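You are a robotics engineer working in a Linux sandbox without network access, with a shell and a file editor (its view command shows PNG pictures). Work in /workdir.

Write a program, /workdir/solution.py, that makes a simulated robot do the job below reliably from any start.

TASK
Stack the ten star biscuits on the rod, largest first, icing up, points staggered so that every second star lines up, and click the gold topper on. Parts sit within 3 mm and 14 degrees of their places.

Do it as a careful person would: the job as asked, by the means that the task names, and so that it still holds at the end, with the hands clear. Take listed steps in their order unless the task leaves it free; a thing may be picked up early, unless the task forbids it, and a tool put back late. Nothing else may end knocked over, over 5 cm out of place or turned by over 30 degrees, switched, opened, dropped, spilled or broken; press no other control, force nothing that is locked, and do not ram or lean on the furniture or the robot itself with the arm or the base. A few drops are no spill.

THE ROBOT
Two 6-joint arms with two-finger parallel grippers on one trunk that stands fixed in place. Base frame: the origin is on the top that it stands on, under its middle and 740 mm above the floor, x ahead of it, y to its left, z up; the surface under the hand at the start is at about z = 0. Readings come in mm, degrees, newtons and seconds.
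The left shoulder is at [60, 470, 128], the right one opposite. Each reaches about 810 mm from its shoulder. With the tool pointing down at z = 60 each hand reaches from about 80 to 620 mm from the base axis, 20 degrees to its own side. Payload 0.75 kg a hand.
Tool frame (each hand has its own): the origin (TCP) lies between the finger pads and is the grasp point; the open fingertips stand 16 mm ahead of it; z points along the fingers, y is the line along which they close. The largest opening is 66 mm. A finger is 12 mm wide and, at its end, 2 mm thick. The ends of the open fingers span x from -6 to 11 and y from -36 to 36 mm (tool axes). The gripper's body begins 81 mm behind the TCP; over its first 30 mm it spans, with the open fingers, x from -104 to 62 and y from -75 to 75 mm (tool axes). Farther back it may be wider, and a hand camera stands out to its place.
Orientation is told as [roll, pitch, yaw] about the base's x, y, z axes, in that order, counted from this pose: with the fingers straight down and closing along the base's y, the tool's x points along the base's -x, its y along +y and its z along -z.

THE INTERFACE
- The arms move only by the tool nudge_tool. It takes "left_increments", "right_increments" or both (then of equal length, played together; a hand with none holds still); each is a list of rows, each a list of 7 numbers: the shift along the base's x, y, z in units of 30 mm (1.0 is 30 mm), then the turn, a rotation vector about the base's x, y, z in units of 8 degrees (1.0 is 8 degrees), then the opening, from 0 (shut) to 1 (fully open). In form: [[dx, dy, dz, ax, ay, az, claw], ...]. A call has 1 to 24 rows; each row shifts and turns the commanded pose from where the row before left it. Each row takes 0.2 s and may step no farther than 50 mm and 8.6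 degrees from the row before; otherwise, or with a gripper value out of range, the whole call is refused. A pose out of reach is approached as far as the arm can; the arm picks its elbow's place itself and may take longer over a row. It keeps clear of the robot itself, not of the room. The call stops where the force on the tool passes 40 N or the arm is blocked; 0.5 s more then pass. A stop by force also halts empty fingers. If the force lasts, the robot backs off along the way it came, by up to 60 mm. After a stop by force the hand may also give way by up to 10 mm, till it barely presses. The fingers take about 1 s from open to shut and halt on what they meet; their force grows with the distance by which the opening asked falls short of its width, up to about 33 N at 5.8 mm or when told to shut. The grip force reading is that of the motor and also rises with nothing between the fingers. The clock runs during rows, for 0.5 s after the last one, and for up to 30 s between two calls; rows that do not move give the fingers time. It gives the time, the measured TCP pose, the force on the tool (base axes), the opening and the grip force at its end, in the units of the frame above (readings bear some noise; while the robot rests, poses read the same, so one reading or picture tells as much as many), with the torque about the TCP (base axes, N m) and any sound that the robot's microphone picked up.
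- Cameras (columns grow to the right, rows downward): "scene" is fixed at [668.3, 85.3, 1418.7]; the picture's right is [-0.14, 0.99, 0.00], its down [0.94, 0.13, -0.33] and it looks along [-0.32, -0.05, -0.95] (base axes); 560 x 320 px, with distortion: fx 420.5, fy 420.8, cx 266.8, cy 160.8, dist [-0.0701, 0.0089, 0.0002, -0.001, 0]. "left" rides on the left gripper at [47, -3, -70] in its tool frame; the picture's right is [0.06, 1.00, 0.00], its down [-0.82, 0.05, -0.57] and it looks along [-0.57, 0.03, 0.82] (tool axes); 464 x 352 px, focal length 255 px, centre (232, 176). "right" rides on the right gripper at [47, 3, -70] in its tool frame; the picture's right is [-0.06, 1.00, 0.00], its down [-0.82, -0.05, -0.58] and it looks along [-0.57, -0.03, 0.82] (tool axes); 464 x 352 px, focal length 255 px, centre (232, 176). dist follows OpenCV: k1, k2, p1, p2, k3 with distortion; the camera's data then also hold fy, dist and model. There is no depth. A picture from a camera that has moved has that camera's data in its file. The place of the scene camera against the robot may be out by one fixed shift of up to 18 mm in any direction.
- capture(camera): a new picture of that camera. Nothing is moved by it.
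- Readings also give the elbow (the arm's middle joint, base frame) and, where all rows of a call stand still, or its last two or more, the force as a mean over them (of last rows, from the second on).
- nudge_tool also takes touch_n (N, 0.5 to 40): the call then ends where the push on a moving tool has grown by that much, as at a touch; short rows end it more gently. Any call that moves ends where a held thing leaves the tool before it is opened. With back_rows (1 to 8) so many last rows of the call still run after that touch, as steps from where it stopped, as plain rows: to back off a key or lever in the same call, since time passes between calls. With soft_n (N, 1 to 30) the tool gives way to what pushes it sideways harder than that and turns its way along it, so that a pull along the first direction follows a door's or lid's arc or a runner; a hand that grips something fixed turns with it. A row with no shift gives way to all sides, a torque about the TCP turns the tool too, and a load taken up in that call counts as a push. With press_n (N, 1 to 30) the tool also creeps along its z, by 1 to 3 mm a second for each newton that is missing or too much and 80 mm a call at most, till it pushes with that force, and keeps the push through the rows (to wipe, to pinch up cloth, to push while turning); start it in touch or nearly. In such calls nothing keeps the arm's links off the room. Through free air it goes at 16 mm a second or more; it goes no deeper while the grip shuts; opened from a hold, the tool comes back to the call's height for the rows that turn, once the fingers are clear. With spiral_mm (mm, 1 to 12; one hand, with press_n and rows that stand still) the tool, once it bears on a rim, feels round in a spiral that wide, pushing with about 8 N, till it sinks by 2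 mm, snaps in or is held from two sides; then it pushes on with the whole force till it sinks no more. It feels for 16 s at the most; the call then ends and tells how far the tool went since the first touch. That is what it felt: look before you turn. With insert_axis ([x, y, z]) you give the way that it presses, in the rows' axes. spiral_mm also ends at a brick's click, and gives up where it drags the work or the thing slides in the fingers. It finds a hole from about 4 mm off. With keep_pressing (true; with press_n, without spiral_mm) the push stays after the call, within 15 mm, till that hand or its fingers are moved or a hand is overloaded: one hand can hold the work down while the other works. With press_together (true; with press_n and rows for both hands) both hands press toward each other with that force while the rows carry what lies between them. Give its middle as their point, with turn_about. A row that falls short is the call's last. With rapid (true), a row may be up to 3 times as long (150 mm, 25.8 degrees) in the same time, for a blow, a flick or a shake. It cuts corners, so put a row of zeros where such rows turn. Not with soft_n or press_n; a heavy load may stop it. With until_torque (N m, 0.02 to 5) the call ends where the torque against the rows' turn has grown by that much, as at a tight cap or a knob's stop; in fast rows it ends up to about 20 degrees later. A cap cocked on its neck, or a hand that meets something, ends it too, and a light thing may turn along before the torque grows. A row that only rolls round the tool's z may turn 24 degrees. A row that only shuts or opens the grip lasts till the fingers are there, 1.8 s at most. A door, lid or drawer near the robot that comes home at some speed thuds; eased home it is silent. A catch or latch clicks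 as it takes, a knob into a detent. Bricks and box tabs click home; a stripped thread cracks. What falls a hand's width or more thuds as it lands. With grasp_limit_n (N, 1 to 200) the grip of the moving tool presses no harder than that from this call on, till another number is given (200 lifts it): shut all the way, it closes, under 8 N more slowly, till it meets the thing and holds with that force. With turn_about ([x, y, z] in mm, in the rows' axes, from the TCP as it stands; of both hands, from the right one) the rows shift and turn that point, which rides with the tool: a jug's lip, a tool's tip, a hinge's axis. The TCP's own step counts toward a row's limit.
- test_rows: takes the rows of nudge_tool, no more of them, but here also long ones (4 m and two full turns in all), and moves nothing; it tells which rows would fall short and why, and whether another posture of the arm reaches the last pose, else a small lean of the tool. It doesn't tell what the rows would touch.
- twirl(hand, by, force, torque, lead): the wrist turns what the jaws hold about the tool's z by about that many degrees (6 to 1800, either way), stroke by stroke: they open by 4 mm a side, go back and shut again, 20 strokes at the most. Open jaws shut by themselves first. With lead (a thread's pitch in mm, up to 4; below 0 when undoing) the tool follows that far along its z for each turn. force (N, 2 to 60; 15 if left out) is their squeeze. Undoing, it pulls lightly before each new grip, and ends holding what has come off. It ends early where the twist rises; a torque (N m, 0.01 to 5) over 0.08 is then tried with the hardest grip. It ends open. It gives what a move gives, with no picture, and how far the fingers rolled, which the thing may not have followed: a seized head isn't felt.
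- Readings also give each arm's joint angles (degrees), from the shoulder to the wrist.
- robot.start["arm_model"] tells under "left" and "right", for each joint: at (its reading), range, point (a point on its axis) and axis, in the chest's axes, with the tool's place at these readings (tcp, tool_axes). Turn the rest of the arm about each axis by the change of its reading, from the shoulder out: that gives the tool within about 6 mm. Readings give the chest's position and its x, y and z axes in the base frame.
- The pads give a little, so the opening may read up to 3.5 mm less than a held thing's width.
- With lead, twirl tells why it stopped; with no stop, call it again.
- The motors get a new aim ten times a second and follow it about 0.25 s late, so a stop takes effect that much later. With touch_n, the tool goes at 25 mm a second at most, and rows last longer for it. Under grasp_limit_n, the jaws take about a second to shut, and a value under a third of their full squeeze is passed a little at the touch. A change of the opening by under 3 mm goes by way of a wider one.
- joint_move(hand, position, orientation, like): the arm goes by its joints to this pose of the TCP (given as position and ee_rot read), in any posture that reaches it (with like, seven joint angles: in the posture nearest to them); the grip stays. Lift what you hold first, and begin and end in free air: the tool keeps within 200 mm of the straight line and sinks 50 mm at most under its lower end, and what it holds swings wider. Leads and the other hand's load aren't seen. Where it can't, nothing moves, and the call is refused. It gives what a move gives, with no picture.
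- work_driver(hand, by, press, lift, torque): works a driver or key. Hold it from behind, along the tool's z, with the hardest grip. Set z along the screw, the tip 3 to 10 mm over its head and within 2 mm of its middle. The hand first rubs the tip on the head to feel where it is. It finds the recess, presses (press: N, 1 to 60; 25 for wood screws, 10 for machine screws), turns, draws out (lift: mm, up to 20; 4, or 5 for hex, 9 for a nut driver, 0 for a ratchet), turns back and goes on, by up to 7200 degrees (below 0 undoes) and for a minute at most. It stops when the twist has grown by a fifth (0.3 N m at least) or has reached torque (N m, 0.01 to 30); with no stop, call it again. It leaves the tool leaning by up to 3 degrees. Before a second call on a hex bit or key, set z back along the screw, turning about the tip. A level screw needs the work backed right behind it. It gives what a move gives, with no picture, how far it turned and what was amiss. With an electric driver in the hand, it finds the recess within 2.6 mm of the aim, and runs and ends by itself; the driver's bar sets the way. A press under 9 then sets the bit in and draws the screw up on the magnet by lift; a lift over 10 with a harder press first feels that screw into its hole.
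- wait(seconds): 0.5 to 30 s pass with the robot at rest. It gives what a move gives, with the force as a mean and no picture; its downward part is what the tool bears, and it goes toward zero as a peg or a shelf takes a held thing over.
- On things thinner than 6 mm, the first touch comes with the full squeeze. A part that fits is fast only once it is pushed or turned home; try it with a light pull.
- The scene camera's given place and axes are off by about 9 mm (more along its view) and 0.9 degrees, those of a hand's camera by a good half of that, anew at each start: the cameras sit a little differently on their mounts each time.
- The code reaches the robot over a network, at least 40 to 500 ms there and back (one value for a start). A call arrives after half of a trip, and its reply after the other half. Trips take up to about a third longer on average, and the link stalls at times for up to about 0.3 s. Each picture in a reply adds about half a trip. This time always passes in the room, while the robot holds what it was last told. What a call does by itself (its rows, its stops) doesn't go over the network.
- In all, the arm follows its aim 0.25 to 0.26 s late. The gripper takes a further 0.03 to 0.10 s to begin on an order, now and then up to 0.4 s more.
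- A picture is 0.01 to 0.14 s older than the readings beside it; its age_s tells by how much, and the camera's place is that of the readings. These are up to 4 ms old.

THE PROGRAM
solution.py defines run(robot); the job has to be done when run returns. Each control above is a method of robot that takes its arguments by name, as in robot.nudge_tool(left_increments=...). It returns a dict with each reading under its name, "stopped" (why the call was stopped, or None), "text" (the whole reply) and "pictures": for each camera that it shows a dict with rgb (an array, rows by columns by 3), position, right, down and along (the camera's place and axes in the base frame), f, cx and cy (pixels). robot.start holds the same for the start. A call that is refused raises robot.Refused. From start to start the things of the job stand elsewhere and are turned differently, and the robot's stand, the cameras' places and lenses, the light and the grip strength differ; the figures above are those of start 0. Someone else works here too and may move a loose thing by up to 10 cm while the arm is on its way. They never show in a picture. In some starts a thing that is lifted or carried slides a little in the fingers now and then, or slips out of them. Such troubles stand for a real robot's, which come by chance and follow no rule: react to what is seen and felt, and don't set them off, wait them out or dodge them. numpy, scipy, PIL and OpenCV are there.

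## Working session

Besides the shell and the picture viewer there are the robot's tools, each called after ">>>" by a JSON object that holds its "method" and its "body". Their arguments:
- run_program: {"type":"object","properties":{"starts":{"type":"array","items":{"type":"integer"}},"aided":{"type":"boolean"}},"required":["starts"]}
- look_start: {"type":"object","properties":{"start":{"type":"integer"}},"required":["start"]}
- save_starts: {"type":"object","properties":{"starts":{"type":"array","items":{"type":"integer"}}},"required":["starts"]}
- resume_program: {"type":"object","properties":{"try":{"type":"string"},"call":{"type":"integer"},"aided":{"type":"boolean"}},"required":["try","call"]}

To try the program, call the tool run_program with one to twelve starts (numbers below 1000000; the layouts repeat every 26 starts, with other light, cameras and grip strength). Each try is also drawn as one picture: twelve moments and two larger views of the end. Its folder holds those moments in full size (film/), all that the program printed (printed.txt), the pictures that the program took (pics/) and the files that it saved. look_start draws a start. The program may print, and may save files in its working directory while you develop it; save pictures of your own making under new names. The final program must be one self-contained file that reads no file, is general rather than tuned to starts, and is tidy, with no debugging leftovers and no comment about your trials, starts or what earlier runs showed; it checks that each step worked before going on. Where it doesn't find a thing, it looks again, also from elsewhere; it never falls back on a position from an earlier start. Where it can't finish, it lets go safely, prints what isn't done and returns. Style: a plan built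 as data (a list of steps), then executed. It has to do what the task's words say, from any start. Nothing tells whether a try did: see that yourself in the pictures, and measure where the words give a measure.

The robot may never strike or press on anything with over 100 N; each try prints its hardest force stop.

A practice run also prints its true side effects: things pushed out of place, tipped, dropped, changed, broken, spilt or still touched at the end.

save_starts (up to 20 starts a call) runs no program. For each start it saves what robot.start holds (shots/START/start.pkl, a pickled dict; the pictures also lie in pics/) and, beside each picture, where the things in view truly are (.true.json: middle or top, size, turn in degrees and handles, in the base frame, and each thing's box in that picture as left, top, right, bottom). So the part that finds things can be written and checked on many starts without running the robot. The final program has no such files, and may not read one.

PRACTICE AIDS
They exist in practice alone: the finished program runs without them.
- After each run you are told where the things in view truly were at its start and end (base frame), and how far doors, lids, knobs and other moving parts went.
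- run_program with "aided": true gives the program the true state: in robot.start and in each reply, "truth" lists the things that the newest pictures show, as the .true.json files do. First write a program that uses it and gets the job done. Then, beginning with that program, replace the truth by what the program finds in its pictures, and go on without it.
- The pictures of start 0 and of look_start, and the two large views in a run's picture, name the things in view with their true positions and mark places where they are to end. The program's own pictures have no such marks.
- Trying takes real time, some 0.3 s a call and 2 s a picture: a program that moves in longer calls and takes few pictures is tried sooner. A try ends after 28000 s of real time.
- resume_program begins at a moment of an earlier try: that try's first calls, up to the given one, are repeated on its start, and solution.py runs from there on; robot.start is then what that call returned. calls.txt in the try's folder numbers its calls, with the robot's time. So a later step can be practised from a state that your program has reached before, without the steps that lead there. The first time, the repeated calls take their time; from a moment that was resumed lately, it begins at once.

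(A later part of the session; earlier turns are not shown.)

```bash
cd /workdir && wc -l src/*.py && ls dev tmp | head -80
```

```text
  211 src/a_geometry.py
  185 src/b_arm.py
  230 src/c_vision.py
   86 src/d_calibration.py
  270 src/e_parts.py
  107 src/f_room.py
  703 src/g_job.py
 1792 total
dev:
__pycache__
ba.py
drive.py
dry.py
ed.py
ex.py
joints.py
kin.py
layouts.py
lg.sh
lt.py
mont.py
mont2.py
off.py
probes.py
sheet.py
show.py
tr.py
util.py
wedge.py
wrap.py

tmp:
a.png
b1.py
b2.py
b3.py
b4.py
ba.pkl
cal0.pkl
cal1.pkl
cal11.pkl
cal6.pkl
cov.py
cov2.py
d1.py
d1.txt
d2.txt
dry1.txt
dry2.txt
e1.py
e2.py
e3.py
e4.py
e5.py
f1.py
f2.py
f3.py
ft.py
h0.png
h1.png
h2.png
h3.png
hand.pkl
hv.py
l1.py
l2.py
l3.py
l4.py
lay.png
m0.png
m1.png
m2.png
main_built.py
mem.txt
obs.pkl
obs1.pkl
p1.py
p2.py
pl.py
probes.txt
prof.py
q.py
r1.py
r2.py
s1.py
s2.py
src_043b
t.py
```

```bash
cd /workdir && cat src/a_geometry.py src/b_arm.py
```

```text
"""Stack ten star biscuits on a rod, largest first and staggered, and click the topper on.

Lengths are in mm, angles in degrees and poses are 4x4 matrices in the base frame.
"""
from collections import Counter
from dataclasses import dataclass
from itertools import product

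import cv2
import numpy as np
from scipy import ndimage
from scipy.cluster.hierarchy import fcluster, linkage
from scipy.spatial import ConvexHull, cKDTree
from scipy.spatial.transform import Rotation

# The parts.  A star's frame sits under its hole, with x toward one of its points.
STARS = 10
THICK = 12.0
TIP_RADIUS = 61.0 - 4.4 * np.arange(STARS)
NOTCH_RADIUS = 31.8 - 2.31 * np.arange(STARS)
ICING_NOTCH = 30.16 - 2.355 * np.arange(STARS)
DISTANT_NOTCH = 30.14 - 2.31 * np.arange(STARS)    # as it looks from afar, where blur fills it in
ICING_HOLE, ICING_THICK = 5.55, 0.35
FLANK = np.radians(24.5)
BASE_RADIUS, BASE_TOP = 70.0, 22.0
ROD_RADIUS, ROD_TOP = 4.0, 153.0
SOCKET = 9.8    # how far the topper goes down on the rod

# The hand, in its tool frame.
OPENING = 66.0
HAND_DOWN = np.diag([-1.0, 1.0, -1.0])
TIP_FRONT = np.array([-1.3, 0.0, 17.2])    # the corners of a fingertip
TIP_BACK = np.array([8.7, 0.0, 17.2])
PINCH = np.array([3.7, 0.0, 14.0])         # a held part turns round this point
JOINTS = [0, 1, 3, 4, 5, 6]


# ---------------------------------------------------------------- geometry

def spin(vector):
    """Rotation matrices for rotation vectors given in degrees."""
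    return Rotation.from_rotvec(vector, degrees=True).as_matrix()


def spin_of(matrix):
    return Rotation.from_matrix(matrix).as_rotvec(degrees=True)


def pose(position=(0, 0, 0), turn=None):
    result = np.eye(4)
    result[:3, 3] = position
    if turn is not None:
        result[:3, :3] = turn
    return result


def flat_pose(x, y, z, yaw):
    return pose((x, y, z), spin([0, 0, yaw]))


def shifted(frame, shift):
    return pose(shift) @ frame


def nudged(frame, change):
    """The frame shifted by change[:3] and turned about its origin by change[3:]."""
    return pose(frame[:3, 3] + change[:3], spin(change[3:]) @ frame[:3, :3])


def about(point, turn, shift=0):
    """A turn round a point, followed by a shift."""
    return pose(np.add(point, shift), spin(turn)) @ pose(np.negative(point))


def difference(goal, frame):
    return np.r_[goal[:3, 3] - frame[:3, 3], spin_of(goal[:3, :3] @ frame[:3, :3].T)]


def carry(frame, points):
    return np.asarray(points) @ frame[:3, :3].T + frame[:3, 3]


def hand_turn(heading, lean):
    """Fingers down, then leant toward the heading, which is also the way the camera looks."""
    return spin([0, 0, heading]) @ spin([0, -lean, 0]) @ HAND_DOWN


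def direction(angle):
    return np.array([np.cos(np.radians(angle)), np.sin(np.radians(angle)), 0.0])


def bearing(vector):
    return np.degrees(np.arctan2(vector[1], vector[0]))


def wrap(angle, period=360.0):
    return (angle + period / 2) % period - period / 2


def tilt_of(frame):
    return np.degrees(np.arccos(np.clip(frame[2, 2], -1, 1)))


def lean_of(held):
    """How far the hand leans against a part that it holds."""
    return np.degrees(np.arctan2(held[2, 0], -held[2, 2]))


def grid(reaches, step):
    """Points round the origin, as far out as `reaches` along each axis."""
    return np.array(list(product(*(np.arange(-(reach // step), reach // step + 1) * step for reach in reaches))), float)


def solve(residuals, start, scales=(3.0, 1.0), rounds=5):
    """Gauss-Newton fit.  `residuals` gives (data, priors); outliers in the data count less."""
    x = np.array(start, float)
    for scale in scales:
        for _ in range(rounds):
            data, priors = residuals(x)
            values = np.r_[data, priors]
            slopes = np.array([np.concatenate(residuals(x + step)) - values
                               for step in np.eye(len(x)) * 1e-4]).T / 1e-4
            weights = np.r_[1 / (1 + (data / scale) ** 2), np.ones(len(priors))]
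            normal = slopes.T @ (slopes * weights[:, None]) + 1e-6 * np.eye(len(x))
            change = np.linalg.solve(normal, slopes.T @ (weights * values))
            x -= change
            if np.abs(change).max() < 3e-3:
                break
    return x


class Chain:
    """One arm's six joints as the motors see them."""

    def __init__(self, model, chest):
        self.zero = np.array(model["at"])[JOINTS]
        self.limits = np.array(model["range"])[JOINTS]
        self.points = np.array(model["point"])[JOINTS] + chest
        axes = np.array(model["axis"])[JOINTS]
        self.axes = axes / np.linalg.norm(axes, axis=1)[:, None]
        self.cross = np.array([np.cross(np.eye(3), axis) for axis in self.axes])
        self.tool = pose(np.array(model["tcp"]) + chest,
                         Rotation.from_matrix(np.array(model["tool_axes"]).T).as_matrix())
        self.shoulder = self.points[1]
        self.upper = np.linalg.norm(self.points[2] - self.points[1])
        self.fore = np.linalg.norm(self.points[4] - self.points[2])
        self.wrist = carry(np.linalg.inv(self.tool), self.points[4])
        self.sense = np.sign(self.axes[0, 2])

    def links(self, angles):
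        """How each link has moved from the model's posture; angles may be a stack of postures."""
        change = np.radians(np.asarray(angles) - self.zero)[..., None, None]
        turns = np.eye(3) + np.sin(change) * self.cross + (1 - np.cos(change)) * (self.cross @ self.cross)
        moves = np.zeros(turns.shape[:-2] + (4, 4))
        moves[..., :3, :3] = turns
        moves[..., :3, 3] = self.points - (turns @ self.points[..., None])[..., 0]
        moves[..., 3, 3] = 1
        for joint in range(1, 6):
            moves[..., joint, :, :] = moves[..., joint - 1, :, :] @ moves[..., joint, :, :]
        return moves

    def forward(self, angles):
        return self.links(angles)[..., 5, :, :] @ self.tool

    def pivots(self, angles):
        """Each joint's axis and a point on it, and the tool's pose."""
        moves = self.links(angles)
        axes = (moves[..., :3, :3] @ self.axes[..., None])[..., 0]
        points = (moves[..., :3, :3] @ self.points[..., None])[..., 0] + moves[..., :3, 3]
        return axes, points, moves[..., 5, :, :] @ self.tool

    def jacobian(self, angles):
        axes, points, tool = self.pivots(angles)
        return np.vstack([np.radians(np.cross(axes, tool[:3, 3] - points)).T, axes.T])

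    def load(self, angles):
        """The horizontal levers, in metres, by which the hand's weight bends each joint."""
        axes, points, tool = self.pivots(angles)
        middle = (tool @ np.array([-15.0, 0.0, -100.0, 1.0]))[..., None, :3]
        return (np.cross(middle - points, [0, 0, -1e-3]) * axes).sum(-1)

    def refine(self, goal, angles):
        for _ in range(8):
            change = np.linalg.lstsq(self.jacobian(angles), difference(goal, self.forward(angles)), rcond=1e-4)[0]
            angles = angles + change * min(1.0, 15 / (np.abs(change).max() + 1e-9))
            if np.abs(change).max() < 1e-3:
                break
        return angles

    def bends(self, wrist):
        """Azimuth, the upper arm's elevation and the elbow's bend that put the wrist there."""
        reach = wrist - self.shoulder
        span = np.linalg.norm(reach)
        elbow = np.arccos((span ** 2 - self.upper ** 2 - self.fore ** 2) / (2 * self.upper * self.fore))
        rise = np.arcsin(reach[2] / span) + np.arcsin(self.fore * np.sin(elbow) / span)
        return np.array([self.sense * bearing(reach), -np.degrees(rise), np.degrees(elbow)])

    def inverse(self, goal):
        """The elbow-up posture for a tool pose, or None where there is none with room to spare."""
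        wrist = carry(goal, self.wrist)
        span = np.linalg.norm(wrist - self.shoulder)
        if not 130 < span < self.upper + self.fore - 8:
            return None
        angles = np.r_[self.zero[:3] + wrap(self.bends(wrist) - self.bends(self.points[4])), 0, 0, 0]
        axes, _, tool = self.pivots(angles)
        basis = np.array([axes[3], axes[4], np.cross(axes[3], axes[4])])
        rest = Rotation.from_matrix(basis @ goal[:3, :3] @ tool[:3, :3].T @ basis.T)
        angles[3:] = rest.as_euler("XYX", degrees=True) * [1, 1, np.sign(axes[5] @ axes[3])]
        angles = self.refine(goal, angles)
        inside = (angles > self.limits[:, 0] + 6) & (angles < self.limits[:, 1] - 6)
        return angles if inside.all() and angles[4] > 10 and abs(angles[3]) < 100 else None


# ---------------------------------------------------------------- the arms

class Trouble(Exception):
    """A step did not go as planned and has to be tried anew."""


class Arm:
    """Moves one arm in true coordinates, allowing for its joints' offsets and friction."""

    SLACK = np.array([0.13, 0.6, 0.4, 0.1, 0.2, 0.17])    # half of each unloaded joint's dead band
    SPREAD = np.repeat([0.6, 3.0, 1.0, 5.0, 7.0, 0.35], 3)    # of the calibration's values

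    def __init__(self, robot, side):
        self.robot, self.side = robot, side
        start = robot.start
        self.chain = Chain(start["arm_model"][side], np.array(start["chest position"]))
        self.lens = camera_pose(start["pictures"][side])
        self.lens = np.linalg.inv(self.chain.tool) @ self.lens
        self.calibration = np.zeros(18)    # joint offsets and flex, the arm's shift, the camera's shift and turn
        self.lag = np.zeros(6)             # where the command lies in each joint's dead band
        self.claw = 1.0
        self.part = self.held = None       # what the hand holds, and its pose in the tool's frame
        self.sounds = ""
        self.mate = None                   # the other arm
        self.read(start)

    def read(self, reply):
        """Takes the joint angles from a reply, sharpened by its finer tool position."""
        side = self.side
        angles = np.array(reply[side + "_joint angles"])[JOINTS]
        turn = Rotation.from_euler("xyz", reply[side + "_ee_rot"], degrees=True).as_matrix() @ HAND_DOWN
        error = difference(pose(reply[side + "_position"], turn), self.chain.forward(angles))
        weights = np.r_[[8.0] * 3, [20.0] * 3]
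        slopes = np.vstack([self.chain.jacobian(angles) * weights[:, None], 20 * np.eye(6)])
        self.angles = angles + np.linalg.lstsq(slopes, np.r_[error * weights, np.zeros(6)], rcond=None)[0]
        self.width = reply[side + "_gripper_width"]
        self.force = np.array(reply[side + "_wrist_force"])
        self.sounds += reply.get("heard", "")
        self.reply = reply

    def creep(self, reply):
        """Notes how far the arm has crept toward its command while at rest."""
        command = self.angles + self.lag
        self.read(reply)
        self.lag = command - self.angles

    def bend(self, angles, calibration=None):
        """How far the joints truly are from their readings."""
        values = self.calibration if calibration is None else calibration
        return values[:6] + self.chain.load(angles) * [0, values[6], values[7], values[8], values[8], 0]

    def tool(self, angles=None, calibration=None):
        angles = self.angles if angles is None else angles
        values = self.calibration if calibration is None else calibration
        return shifted(self.chain.forward(angles + self.bend(angles, values)), values[9:12])

    def mount(self, calibration=None):
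        return nudged(self.lens, (self.calibration if calibration is None else calibration)[12:])

    def posture(self, goal):
        """The readings at which the tool truly has this pose, or None."""
        angles = self.chain.inverse(shifted(goal, -self.calibration[9:12]))
        return None if angles is None else angles - self.bend(angles - self.bend(angles))

    def near_posture(self, goal):
        angles = self.chain.refine(shifted(goal, -self.calibration[9:12]), self.angles + self.bend(self.angles))
        return angles - self.bend(angles - self.bend(angles))

    def look(self):
        return View(self, self.robot.capture(camera=self.side)["pictures"][self.side], self.angles)

    def send(self, rows, **options):
        """Plays rows and returns why they were stopped, or None."""
        for first in range(0, len(rows), 24):
            self.read(self.robot.nudge_tool(**{self.side + "_increments": rows[first:first + 24]}, **options))
            self.mate.creep(self.reply)
            if self.reply["stopped"]:
                return self.reply["stopped"]
        return None

    def follow(self, postures, **options):
        """Runs through joint postures, one a row, leading each joint by its dead band."""
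        before, lag = self.angles, self.lag
        aims = [before + lag]
        slack = self.SLACK + [0, 1.4, 0, 0, 0, 0] * np.abs(self.chain.load(postures[-1]))
        for earlier, angles in zip([before] + postures[:-1], postures):
            step = angles - earlier
            lead = np.sign(step) * np.clip(np.sign(step) * lag, slack, slack + 0.45)
            share = np.minimum(1, np.abs(step) / 0.02)
            lag = share * lead + (1 - share) * 0.7 * lag
            aims.append(angles + lag)
        frames = self.chain.forward(np.array(aims))
        rows = []
        for earlier, frame in zip(frames, frames[1:]):
            step = difference(frame, earlier)
            parts = int(max(np.linalg.norm(step[:3]) / 48, np.linalg.norm(step[3:]) / 8.4)) + 1
            rows += [[*(step[:3] / 30 / parts), *(step[3:] / 8 / parts), self.claw]] * parts
        stopped = self.send(rows, **options)
        if stopped:
            self.lag = np.zeros(6)
            raise Trouble(f"the {self.side} arm was stopped: {stopped}")
        left = aims[-1] - self.angles
        edge = np.clip(left, -slack, slack)
        moved = np.abs(self.angles - before)
        self.lag = np.where(moved > 0.1, left - np.clip(left - edge, -0.3, 0.3), left)
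        self.lag = np.where(moved > 3, np.clip(lag, -slack, slack), self.lag)

    def travel(self, *postures):
        """Goes through postures along straight lines in joint space, easing in and out."""
        corners = np.array([self.angles, *postures])
        lengths = []
        for earlier, later in zip(corners, corners[1:]):
            frames = self.chain.forward(np.linspace(earlier, later, 6))
            steps = np.array([difference(b, a) for a, b in zip(frames, frames[1:])])
            lengths.append(max(np.linalg.norm(steps[:, :3], axis=1).sum() / 36,
                               np.linalg.norm(steps[:, 3:], axis=1).sum() / 7.5, 1e-3))
        path = []
        for earlier, later, length in zip(corners, corners[1:], lengths):
            count = int(length) + 3
            pace = np.minimum(1, np.minimum(np.arange(count) + 1, count - np.arange(count)) / 2.5)
            path += [earlier + (later - earlier) * share for share in np.cumsum(pace) / pace.sum()]
        self.follow(path)

    def glide(self, goal, pace=8.0, **options):
        """Moves the tool along a straight line, `pace` mm a row."""
        start = self.tool()
        step = difference(goal, start)
        count = int(max(np.linalg.norm(step[:3]) / pace, np.linalg.norm(step[3:]) / 4)) + 2
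        self.follow([self.near_posture(nudged(start, step * share))
                     for share in np.arange(1, count + 1) / count], **options)

    def miss(self, goal, point):
        """The shift and turn that would bring a point of the tool to where the goal puts it."""
        tool = self.tool()
        return np.r_[carry(goal, point) - carry(tool, point), difference(goal, tool)[3:]]

    def slopes(self, point):
        """How a point of the tool shifts and turns for each degree of each joint."""
        slopes = self.chain.jacobian(self.angles)
        slopes[:3] += np.radians(np.cross(slopes[3:].T, self.tool()[:3, :3] @ point)).T
        return slopes

    def fall(self, point):
        """How a point of the tool shifts and turns for each mm that the shoulder alone lowers it."""
        way = self.slopes(point)[:, 1]
        return way / -way[2]

    def give(self):
        """By how many mm the shoulder yields for each newton that pushes the tool up."""
        return np.linalg.norm(self.tool()[:2, 3] - self.chain.shoulder[:2]) ** 2 / 4.5e5

    def plunge(self, goal, point, depth):
        """Lowers a point by the shoulder alone, the steadiest move; returns how far below its goal it gets."""
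        drop = depth - self.miss(goal, point)[2]
        if drop > 0.3:
            change = np.array([0, drop / -self.slopes(point)[2, 1], 0, 0, 0, 0])
            self.follow([self.angles + change * share for share in np.linspace(0, 1, 3 + int(drop / 2))[1:]])
        return self.miss(goal, point)[2]

    def centre(self, goal, point, within, tries=12):
        """Corrects with the waist and wrist until a plunge would take a point through its goal."""
        for attempt in range(tries):
            error = self.miss(goal, point)
            error += self.fall(point) * error[2]
            if np.hypot(*error[:2]) < within * (1 + attempt / tries):
                return
            slopes = self.slopes(point)
            slopes += np.outer(self.fall(point), slopes[2])
            weights = np.array([3, 3, 0, 0.5, 0.5, 0.5])
            effort = np.diag([2.0, 1e3, 1e3, 1.0, 1.0, 1.5])
            change = np.linalg.lstsq(np.vstack([slopes * weights[:, None], effort]),
                                     np.r_[error * weights, np.zeros(6)], rcond=None)[0]
            change[np.abs(change) < 0.035] = 0
            self.follow([self.angles + change * share for share in (0.5, 1.0, 1.0)])

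    def poise(self, goal, point, gap):
        """Glides to where a plunge of `gap` would bring a point of the tool to its goal."""
        self.glide(self.tool(self.near_posture(goal) + [0, gap / self.slopes(point)[2, 1], 0, 0, 0, 0]))

    def grip(self, width, **options):
        """Sets the fingers' opening; 0 squeezes."""
        self.claw = float(np.clip(width / OPENING, 0, 1))
        self.send([[0, 0, 0, 0, 0, 0, self.claw]] * 2, **options)
```

```bash
cd /workdir && cat src/c_vision.py src/d_calibration.py
```

```text
# ---------------------------------------------------------------- pictures

def camera_pose(picture):
    axes = np.array([picture["right"], picture["down"], picture["along"]]).T
    return pose(picture["position"], Rotation.from_matrix(axes).as_matrix())


def sample(image, pixels):
    """Interpolates an image at pixel positions; NaN outside it."""
    return ndimage.map_coordinates(image, [pixels[..., 1] - 0.5, pixels[..., 0] - 0.5], order=1, cval=np.nan)


def hull_of(corners):
    return corners[cv2.convexHull(corners.astype(np.float32), returnPoints=False)[:, 0]]


def outside(pixels, corners):
    """How far pixels lie outside the convex hull of some corners; below zero within it."""
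    hull = hull_of(corners)
    normals = (np.roll(hull, -1, 0) - hull)[:, ::-1] * [1, -1]
    normals /= np.linalg.norm(normals, axis=1)[:, None] + 1e-9
    return (pixels @ normals.T - (hull * normals).sum(1)).max(1)


class View:
    """A picture from a hand's camera with the posture at which it was taken."""

    def __init__(self, arm, picture, angles):
        self.arm, self.angles, self.width = arm, angles, arm.width
        self.rgb = picture["rgb"].astype(np.float32)
        self.focal, self.centre = picture["f"], np.array([picture["cx"], picture["cy"]])
        red, green, blue = np.moveaxis(self.rgb, -1, 0)
        self.vivid = green - 0.4 * red - 0.6 * blue    # near zero for wood, dough and all greys
        self.golden = np.minimum(self.vivid, 0.23 * red + 0.13 * green - 0.36 * blue)    # and for icing too
        self.warmth = (red - blue) / (red + green + blue + 20)
        self.greener = green - red
        dark = (cv2.GaussianBlur(self.rgb.max(-1), (0, 0), 1) < 0.45 * np.percentile(self.rgb.max(-1), 80))
        labels, _ = ndimage.label(dark & (self.vivid < 12) & (np.abs(red - blue) < 25))
        self.hidden = ndimage.binary_dilation((np.bincount(labels.ravel()) > 3000)[labels] & (labels > 0),
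                                              iterations=3)    # by the fingers

    @property
    def tool(self):
        return self.arm.tool(self.angles)

    @property
    def camera(self):
        return self.tool @ self.arm.mount()

    def project(self, points, camera=None):
        local = carry(np.linalg.inv(self.camera if camera is None else camera), points)
        return local[..., :2] / np.maximum(local[..., 2:], 1e-3) * self.focal + self.centre

    def hide(self, pieces, frame, margin=4):
        """Marks what some convex pieces cover as hidden too."""
        cover = np.zeros(self.hidden.shape, np.uint8)
        for piece in pieces:
            cv2.fillConvexPoly(cover, hull_of(self.project(carry(frame, piece))).astype(np.int32), 1)
        self.hidden = self.hidden | ndimage.binary_dilation(cover, iterations=margin)

    def shows(self, pixels):
        """Which pixels lie in the picture and are not hidden."""
        return sample(self.hidden.astype(np.float32), pixels) < 0.01

    def rays(self, pixels):
        """Lines of sight in the camera's frame."""
        return np.c_[(pixels - self.centre) / self.focal, np.ones(len(pixels))]

    def cast(self, pixels, height, camera=None):
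        """Where lines of sight meet a level plane, and the size of a pixel there."""
        camera = self.camera if camera is None else camera
        rays = self.rays(pixels) @ camera[:3, :3].T
        depth = (height - camera[2, 3]) / np.minimum(rays[:, 2], -1e-3)
        return camera[:3, 3] + rays * depth[:, None], np.abs(depth) / self.focal

    def normals(self, points, tangents, camera):
        along = self.project(points + 0.01 * tangents, camera) - self.project(points, camera)
        return along[:, ::-1] * [-1, 1] / (np.linalg.norm(along, axis=1)[:, None] + 1e-12)

    def contrast(self, image, points, tangents, shifts, gap, camera):
        """How much an image rises across each edge point of a model, at each of some shifts of the model."""
        pixels, step = self.project(points + shifts[:, None], camera), gap * self.normals(points, tangents, camera)
        return np.nan_to_num(sample(image, pixels + step) - sample(image, pixels - step))

    def edges(self, image, points, tangents, reach, camera):
        """Seeks the steepest rise of an image across the projected edges of a model."""
        pixels, normals = self.project(points, camera), self.normals(points, tangents, camera)
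        offsets = np.arange(-reach - 1, reach + 1.1, 0.5)
        profiles = sample(cv2.GaussianBlur(image, (0, 0), 0.7), pixels[:, None] + normals[:, None] * offsets[:, None])
        rises = np.nan_to_num(profiles[:, 3:] - profiles[:, :-3])
        best = np.clip(rises.argmax(1), 1, rises.shape[1] - 2)
        before, rise, after = (rises[np.arange(len(best)), best + step] for step in (-1, 0, 1))
        offset = offsets[best] + 0.75 + 0.25 * (after - before) / np.maximum(2 * rise - before - after, 1e-6)
        peak = (rise >= before) & (rise >= after)
        return Edges(self, pixels + normals * np.where(peak, offset, 0)[:, None], normals, rise * peak)

    def outlines(self, image, mask, least):
        """Sub-pixel outlines of the blobs in a mask, where an image falls to half, less what borders on the fingers."""
        labels, _ = ndimage.label(mask)
        for label, box in enumerate(ndimage.find_objects(labels), 1):
            box = tuple(slice(max(side.start - 4, 0), side.stop + 4) for side in box)
            blob, values = labels[box] == label, image[box]
            core = ndimage.binary_erosion(blob).astype(np.float32)
            if blob.sum() < least or not core.any():
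                continue
            weight = cv2.GaussianBlur(core, (0, 0), 4)
            level = values - cv2.GaussianBlur(values * core, (0, 0), 4) / (weight + 1e-6) / 2
            usable = ndimage.binary_dilation(blob, iterations=2) & (weight > 1e-3) & ~self.hidden[box]
            points = []
            for step, (a, b) in (((1, 0), (np.s_[:, :-1], np.s_[:, 1:])), ((0, 1), (np.s_[:-1], np.s_[1:]))):
                crossing = (level[a] * level[b] < 0) & usable[a] & usable[b]
                share = level[a][crossing] / (level[a][crossing] - level[b][crossing])
                points.append(np.argwhere(crossing)[:, ::-1] + np.outer(share, step))
            corner = np.array([box[1].start, box[0].start]) + 0.5
            yield np.vstack(points) + corner, np.argwhere(blob)[:, ::-1] + corner

    def icing(self):
        return self.outlines(self.vivid, (self.vivid > 20) & (self.greener > 8), 70)

    def gold(self):
        mask = ndimage.binary_opening((self.golden > np.minimum(19, 4 + 0.1 * self.rgb[..., 0])) & (self.greener < 0))
        return [(self.halfway(outline, self.golden), area) for outline, area in self.outlines(self.golden, mask, 50)]

    def halfway(self, pixels, image):
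        """Moves a blob's outline to where the light is halfway between that on its two sides."""
        slopes = np.array([sample(slope, pixels) for slope in np.gradient(cv2.GaussianBlur(image, (0, 0), 1))[::-1]]).T
        outward = -slopes / (np.linalg.norm(slopes, axis=1)[:, None] + 1e-9)
        spots = pixels[:, None] + outward[:, None] * np.arange(-1.5, 3.6, 0.25)[:, None]
        light = np.stack([sample(self.rgb[..., colour], spots) for colour in range(3)], -1)
        change = light - light[:, :1]
        shares = (change * change[:, -1:]).sum(-1) / ((change[:, -1:] ** 2).sum(-1) + 1e-9)
        within = np.clip((0.7 - np.maximum.accumulate(shares, axis=1)) / 0.4, 0, 1).sum(1)
        moved = pixels + outward * (0.25 * within[:, None] - 1.625)
        return moved[np.isfinite(within) & self.shows(np.nan_to_num(spots[:, -3]))]


@dataclass
class Edges:
    """Where the edges of a model were found in a picture, and how strong they are."""
    view: View
    pixels: np.ndarray
    normals: np.ndarray
    strength: np.ndarray

    def errors(self, points, camera=None):
        return ((self.view.project(points, camera) - self.pixels) * self.normals).sum(1)


def finger_outline(width):
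    """Points and tangents on the outline of both fingers, as the hand's camera sees it."""
    points, tangents = [], []
    for side in (-1, 1):
        inner, outer = np.array([0, side * width / 2, 0]), np.array([0, side * (width / 2 + 1.47), 0])
        for corner, way, spots, sense in (
                (TIP_FRONT + inner, [-0.35, 0.1 * side, -1], np.linspace(3, 30, 12), 1),
                (TIP_FRONT + inner, [1, 0, 0], np.linspace(2, 8, 10), -1),
                (TIP_BACK + outer, [0.2, 0.45 * side, -1], np.linspace(3, 22, 12), -1)):
            points.append(corner + np.outer(spots, way))
            tangents.append(np.outer(np.full(len(spots), sense * side), way))
    return np.vstack(points), np.vstack(tangents)


def icing_error(points, notch):
    """Signed distance of points in a star's frame from the nearest edge of its icing."""
    radius = np.hypot(points[:, 0], points[:, 1])
    angle = np.abs(wrap(np.arctan2(points[:, 1], points[:, 0]), 0.4 * np.pi))
    flank = radius * np.sin(angle + FLANK) - notch * np.sin(0.2 * np.pi + FLANK)
    return np.where(radius < (ICING_HOLE + notch) / 2, ICING_HOLE - radius, flank)


def on_straight_edges(points, notch):
    """False near the points' ends, where the pearls sit."""
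    return np.hypot(points[:, 0], points[:, 1]) < 2.0 * notch - 5.0


@dataclass
class Sighting:
    """A star as one picture shows it."""
    view: View
    outline: np.ndarray
    place: np.ndarray    # x, y, yaw and the radius of the icing's notches
    misfit: float
    share: float         # how much of the outline is seen

    @property
    def frame(self):
        return flat_pose(*self.place[:2], 0, self.place[2])


def fit_flat_star(view, outline, guesses, height=THICK):
    """Fits a level star to an outline, from the best of some guesses."""
    points, pixel = view.cast(outline[::max(1, len(outline) // 200)], height)

    def local(place):
        cos, sin = np.cos(np.radians(place[2])), np.sin(np.radians(place[2]))
        return (points[:, :2] - place[:2]) @ np.array([[cos, -sin], [sin, cos]])

    def cost(place):
        return np.minimum(np.abs(icing_error(local(place), place[3]) / pixel), 4).mean()

    place = min(guesses, key=cost)
    place = solve(lambda p: (icing_error(local(p), p[3]) / pixel, []), place, (3.0, 1.5))
    used = on_straight_edges(local(place), place[3])
    if used.sum() < 15:
        return None
    place = solve(lambda p: ((icing_error(local(p), p[3]) / pixel)[used], []), place, (0.6,))
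    errors = np.abs(icing_error(local(place), place[3]) / pixel)
    spots = local(place)[(errors < 1.5) & (np.hypot(*local(place).T) > 0.8 * place[3])]
    sectors = np.bincount((np.degrees(np.arctan2(spots[:, 1], spots[:, 0])) % 360 // 18).astype(int), minlength=20)
    return Sighting(view, outline, place, np.percentile(errors[used], 70), (sectors > 0).mean())


def flat_stars(view, height=THICK):
    """All stars that lie level in a picture and show most of their outline."""
    found = []
    for outline, area in view.icing():
        points, pixel = view.cast(area, height)
        if len(outline) < 30 or pixel.max() > 2.6:
            continue
        middle = points[:, :2].mean(0)
        size = np.sqrt(((points[:, :2] - middle) ** 2).sum(1).mean()) / 1.07
        guesses = [np.r_[middle + size * np.array([dx, dy]), yaw, size * scale]
                   for yaw in range(0, 72, 12) for scale in (0.95, 1.1)
                   for dx, dy in ((0, 0), (0.25, 0), (-0.25, 0), (0, 0.25), (0, -0.25))]
        star = fit_flat_star(view, outline, guesses, height)
        if star and star.misfit < 0.9 and star.share >= 0.7 and 7 < star.place[3] < 36:
            found.append(star)
    return found


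# ---------------------------------------------------------------- calibration

def find_fingers(arm, views):
    """Places the camera on its mount by the fingers' outline; returns the misfit of a calibration."""
    image = np.percentile([view.rgb.max(-1) for view in views], 70, axis=0)
    points, tangents = finger_outline(np.mean([view.width for view in views]))
    shifts = grid((22, 22, 22), 2)
    rises = views[0].contrast(image, points, tangents, -shifts, 4, arm.lens)
    arm.calibration[12:] = np.r_[shifts[np.clip(rises, -40, 40).sum(1).argmax()], 0, 0, 0]
    for reach in (6, 3):
        edges = views[0].edges(image, points, tangents, reach, arm.mount())

        def errors(calibration):
            return edges.errors(points, arm.mount(calibration))[edges.strength > 10] / 0.4

        arm.calibration[12:] = solve(lambda mount: (errors(np.r_[np.zeros(12), mount]), mount / Arm.SPREAD[12:]),
                                     arm.calibration[12:], (reach, 1.5))
    if (np.abs(errors(arm.calibration)) < 2).sum() < 0.7 * len(points):
        raise Trouble(f"the {arm.side} camera does not show the fingers")
    return errors


def group(sightings, reach):
    """Sorts sightings into lists that show the same star, the most alike first."""
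    places = np.array([sighting.place for sighting in sightings])
    gaps = places[:, None] - places[None]
    sizes = np.log(places[:, 3])
    unlike = np.sqrt((gaps[..., :2] ** 2).sum(-1) + (4 * wrap(gaps[..., 2], 72)) ** 2
                     + (200 * (sizes[:, None] - sizes[None])) ** 2)
    views = np.array([id(sighting.view) for sighting in sightings])
    unlike[views[:, None] == views[None]] = 1e4
    labels = fcluster(linkage(unlike[np.triu_indices(len(places), 1)], "average"), reach, "distance")
    return [[s for s, own in zip(sightings, labels) if own == label] for label in np.unique(labels)]


def adjust(arms, finger_errors, groups, notches=None):
    """Fits the arms' calibrations so that all sightings of a star agree, with its size if given."""
    sightings = [sighting for members in groups for sighting in members]
    star = np.repeat(np.arange(len(groups)), [len(members) for members in groups])
    first = np.array([groups[index][0].place[2] for index in star])
    fifths = np.exp(0.4j * np.pi * np.arange(5))
    rays = []
    for sighting, yaw in zip(sightings, first):
        x, y, own, notch = sighting.place
        corners = x + 1j * y + 1.3 * notch * np.exp(1j * np.radians(yaw + wrap(own - yaw, 72))) * fifths
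        view = sighting.view
        rays.append(view.rays(view.project(np.c_[corners.real, corners.imag, np.full(5, THICK)])))
    rays = np.array(rays)
    angles = np.array([sighting.view.angles for sighting in sightings])
    owner = np.array([arms.index(sighting.view.arm) for sighting in sightings])
    members = star == np.arange(len(groups))[:, None]

    def cast(values):
        cameras = np.zeros((len(sightings), 4, 4))
        for index, (arm, calibration) in enumerate(zip(arms, values.reshape(len(arms), -1))):
            cameras[owner == index] = arm.tool(angles[owner == index], calibration) @ arm.mount(calibration)
        lines = rays @ cameras[:, :3, :3].transpose(0, 2, 1)
        depth = (THICK - cameras[:, 2, 3:]) / lines[..., 2]
        points = cameras[:, None, :3, 3] + lines * depth[..., None]
        corners = points[..., 0] + 1j * points[..., 1]
        return corners, corners.mean(1), (corners / fifths).mean(1), depth.mean(1) / 250

    def residuals(values):
        corners, middle, arrow, pixel = cast(values)
        weights = members / pixel ** 2
        weights /= weights.sum(1)[:, None]
        mean = weights @ arrow
        if notches is not None:
            mean *= 1.3 * np.array(notches) / np.abs(mean)
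        errors = np.r_[(middle - (weights @ middle)[star]) / np.hypot(0.3 * pixel, 0.3),
                       (arrow - mean[star]) / (0.15 * pixel + 0.004 * np.abs(arrow))]
        calibrations = values.reshape(len(arms), -1)
        fingers = [misfit(calibration) for misfit, calibration in zip(finger_errors, calibrations)]
        return np.r_[errors.real, errors.imag, np.concatenate(fingers)], (calibrations / Arm.SPREAD).ravel()

    values = solve(residuals, np.concatenate([arm.calibration for arm in arms]),
                   (40, 10, 3) if notches is None else (2,), 3)
    for arm, calibration in zip(arms, values.reshape(len(arms), -1)):
        arm.calibration = calibration
    _, middle, arrow, _ = cast(values)
    for sighting, centre, pointer in zip(sightings, middle, arrow):
        guess = np.array([centre.real, centre.imag, np.angle(pointer, deg=True), abs(pointer) / 1.3])
        sighting.place = (fit_flat_star(sighting.view, sighting.outline, [guess]) or sighting).place
    return residuals(values)[0]
```

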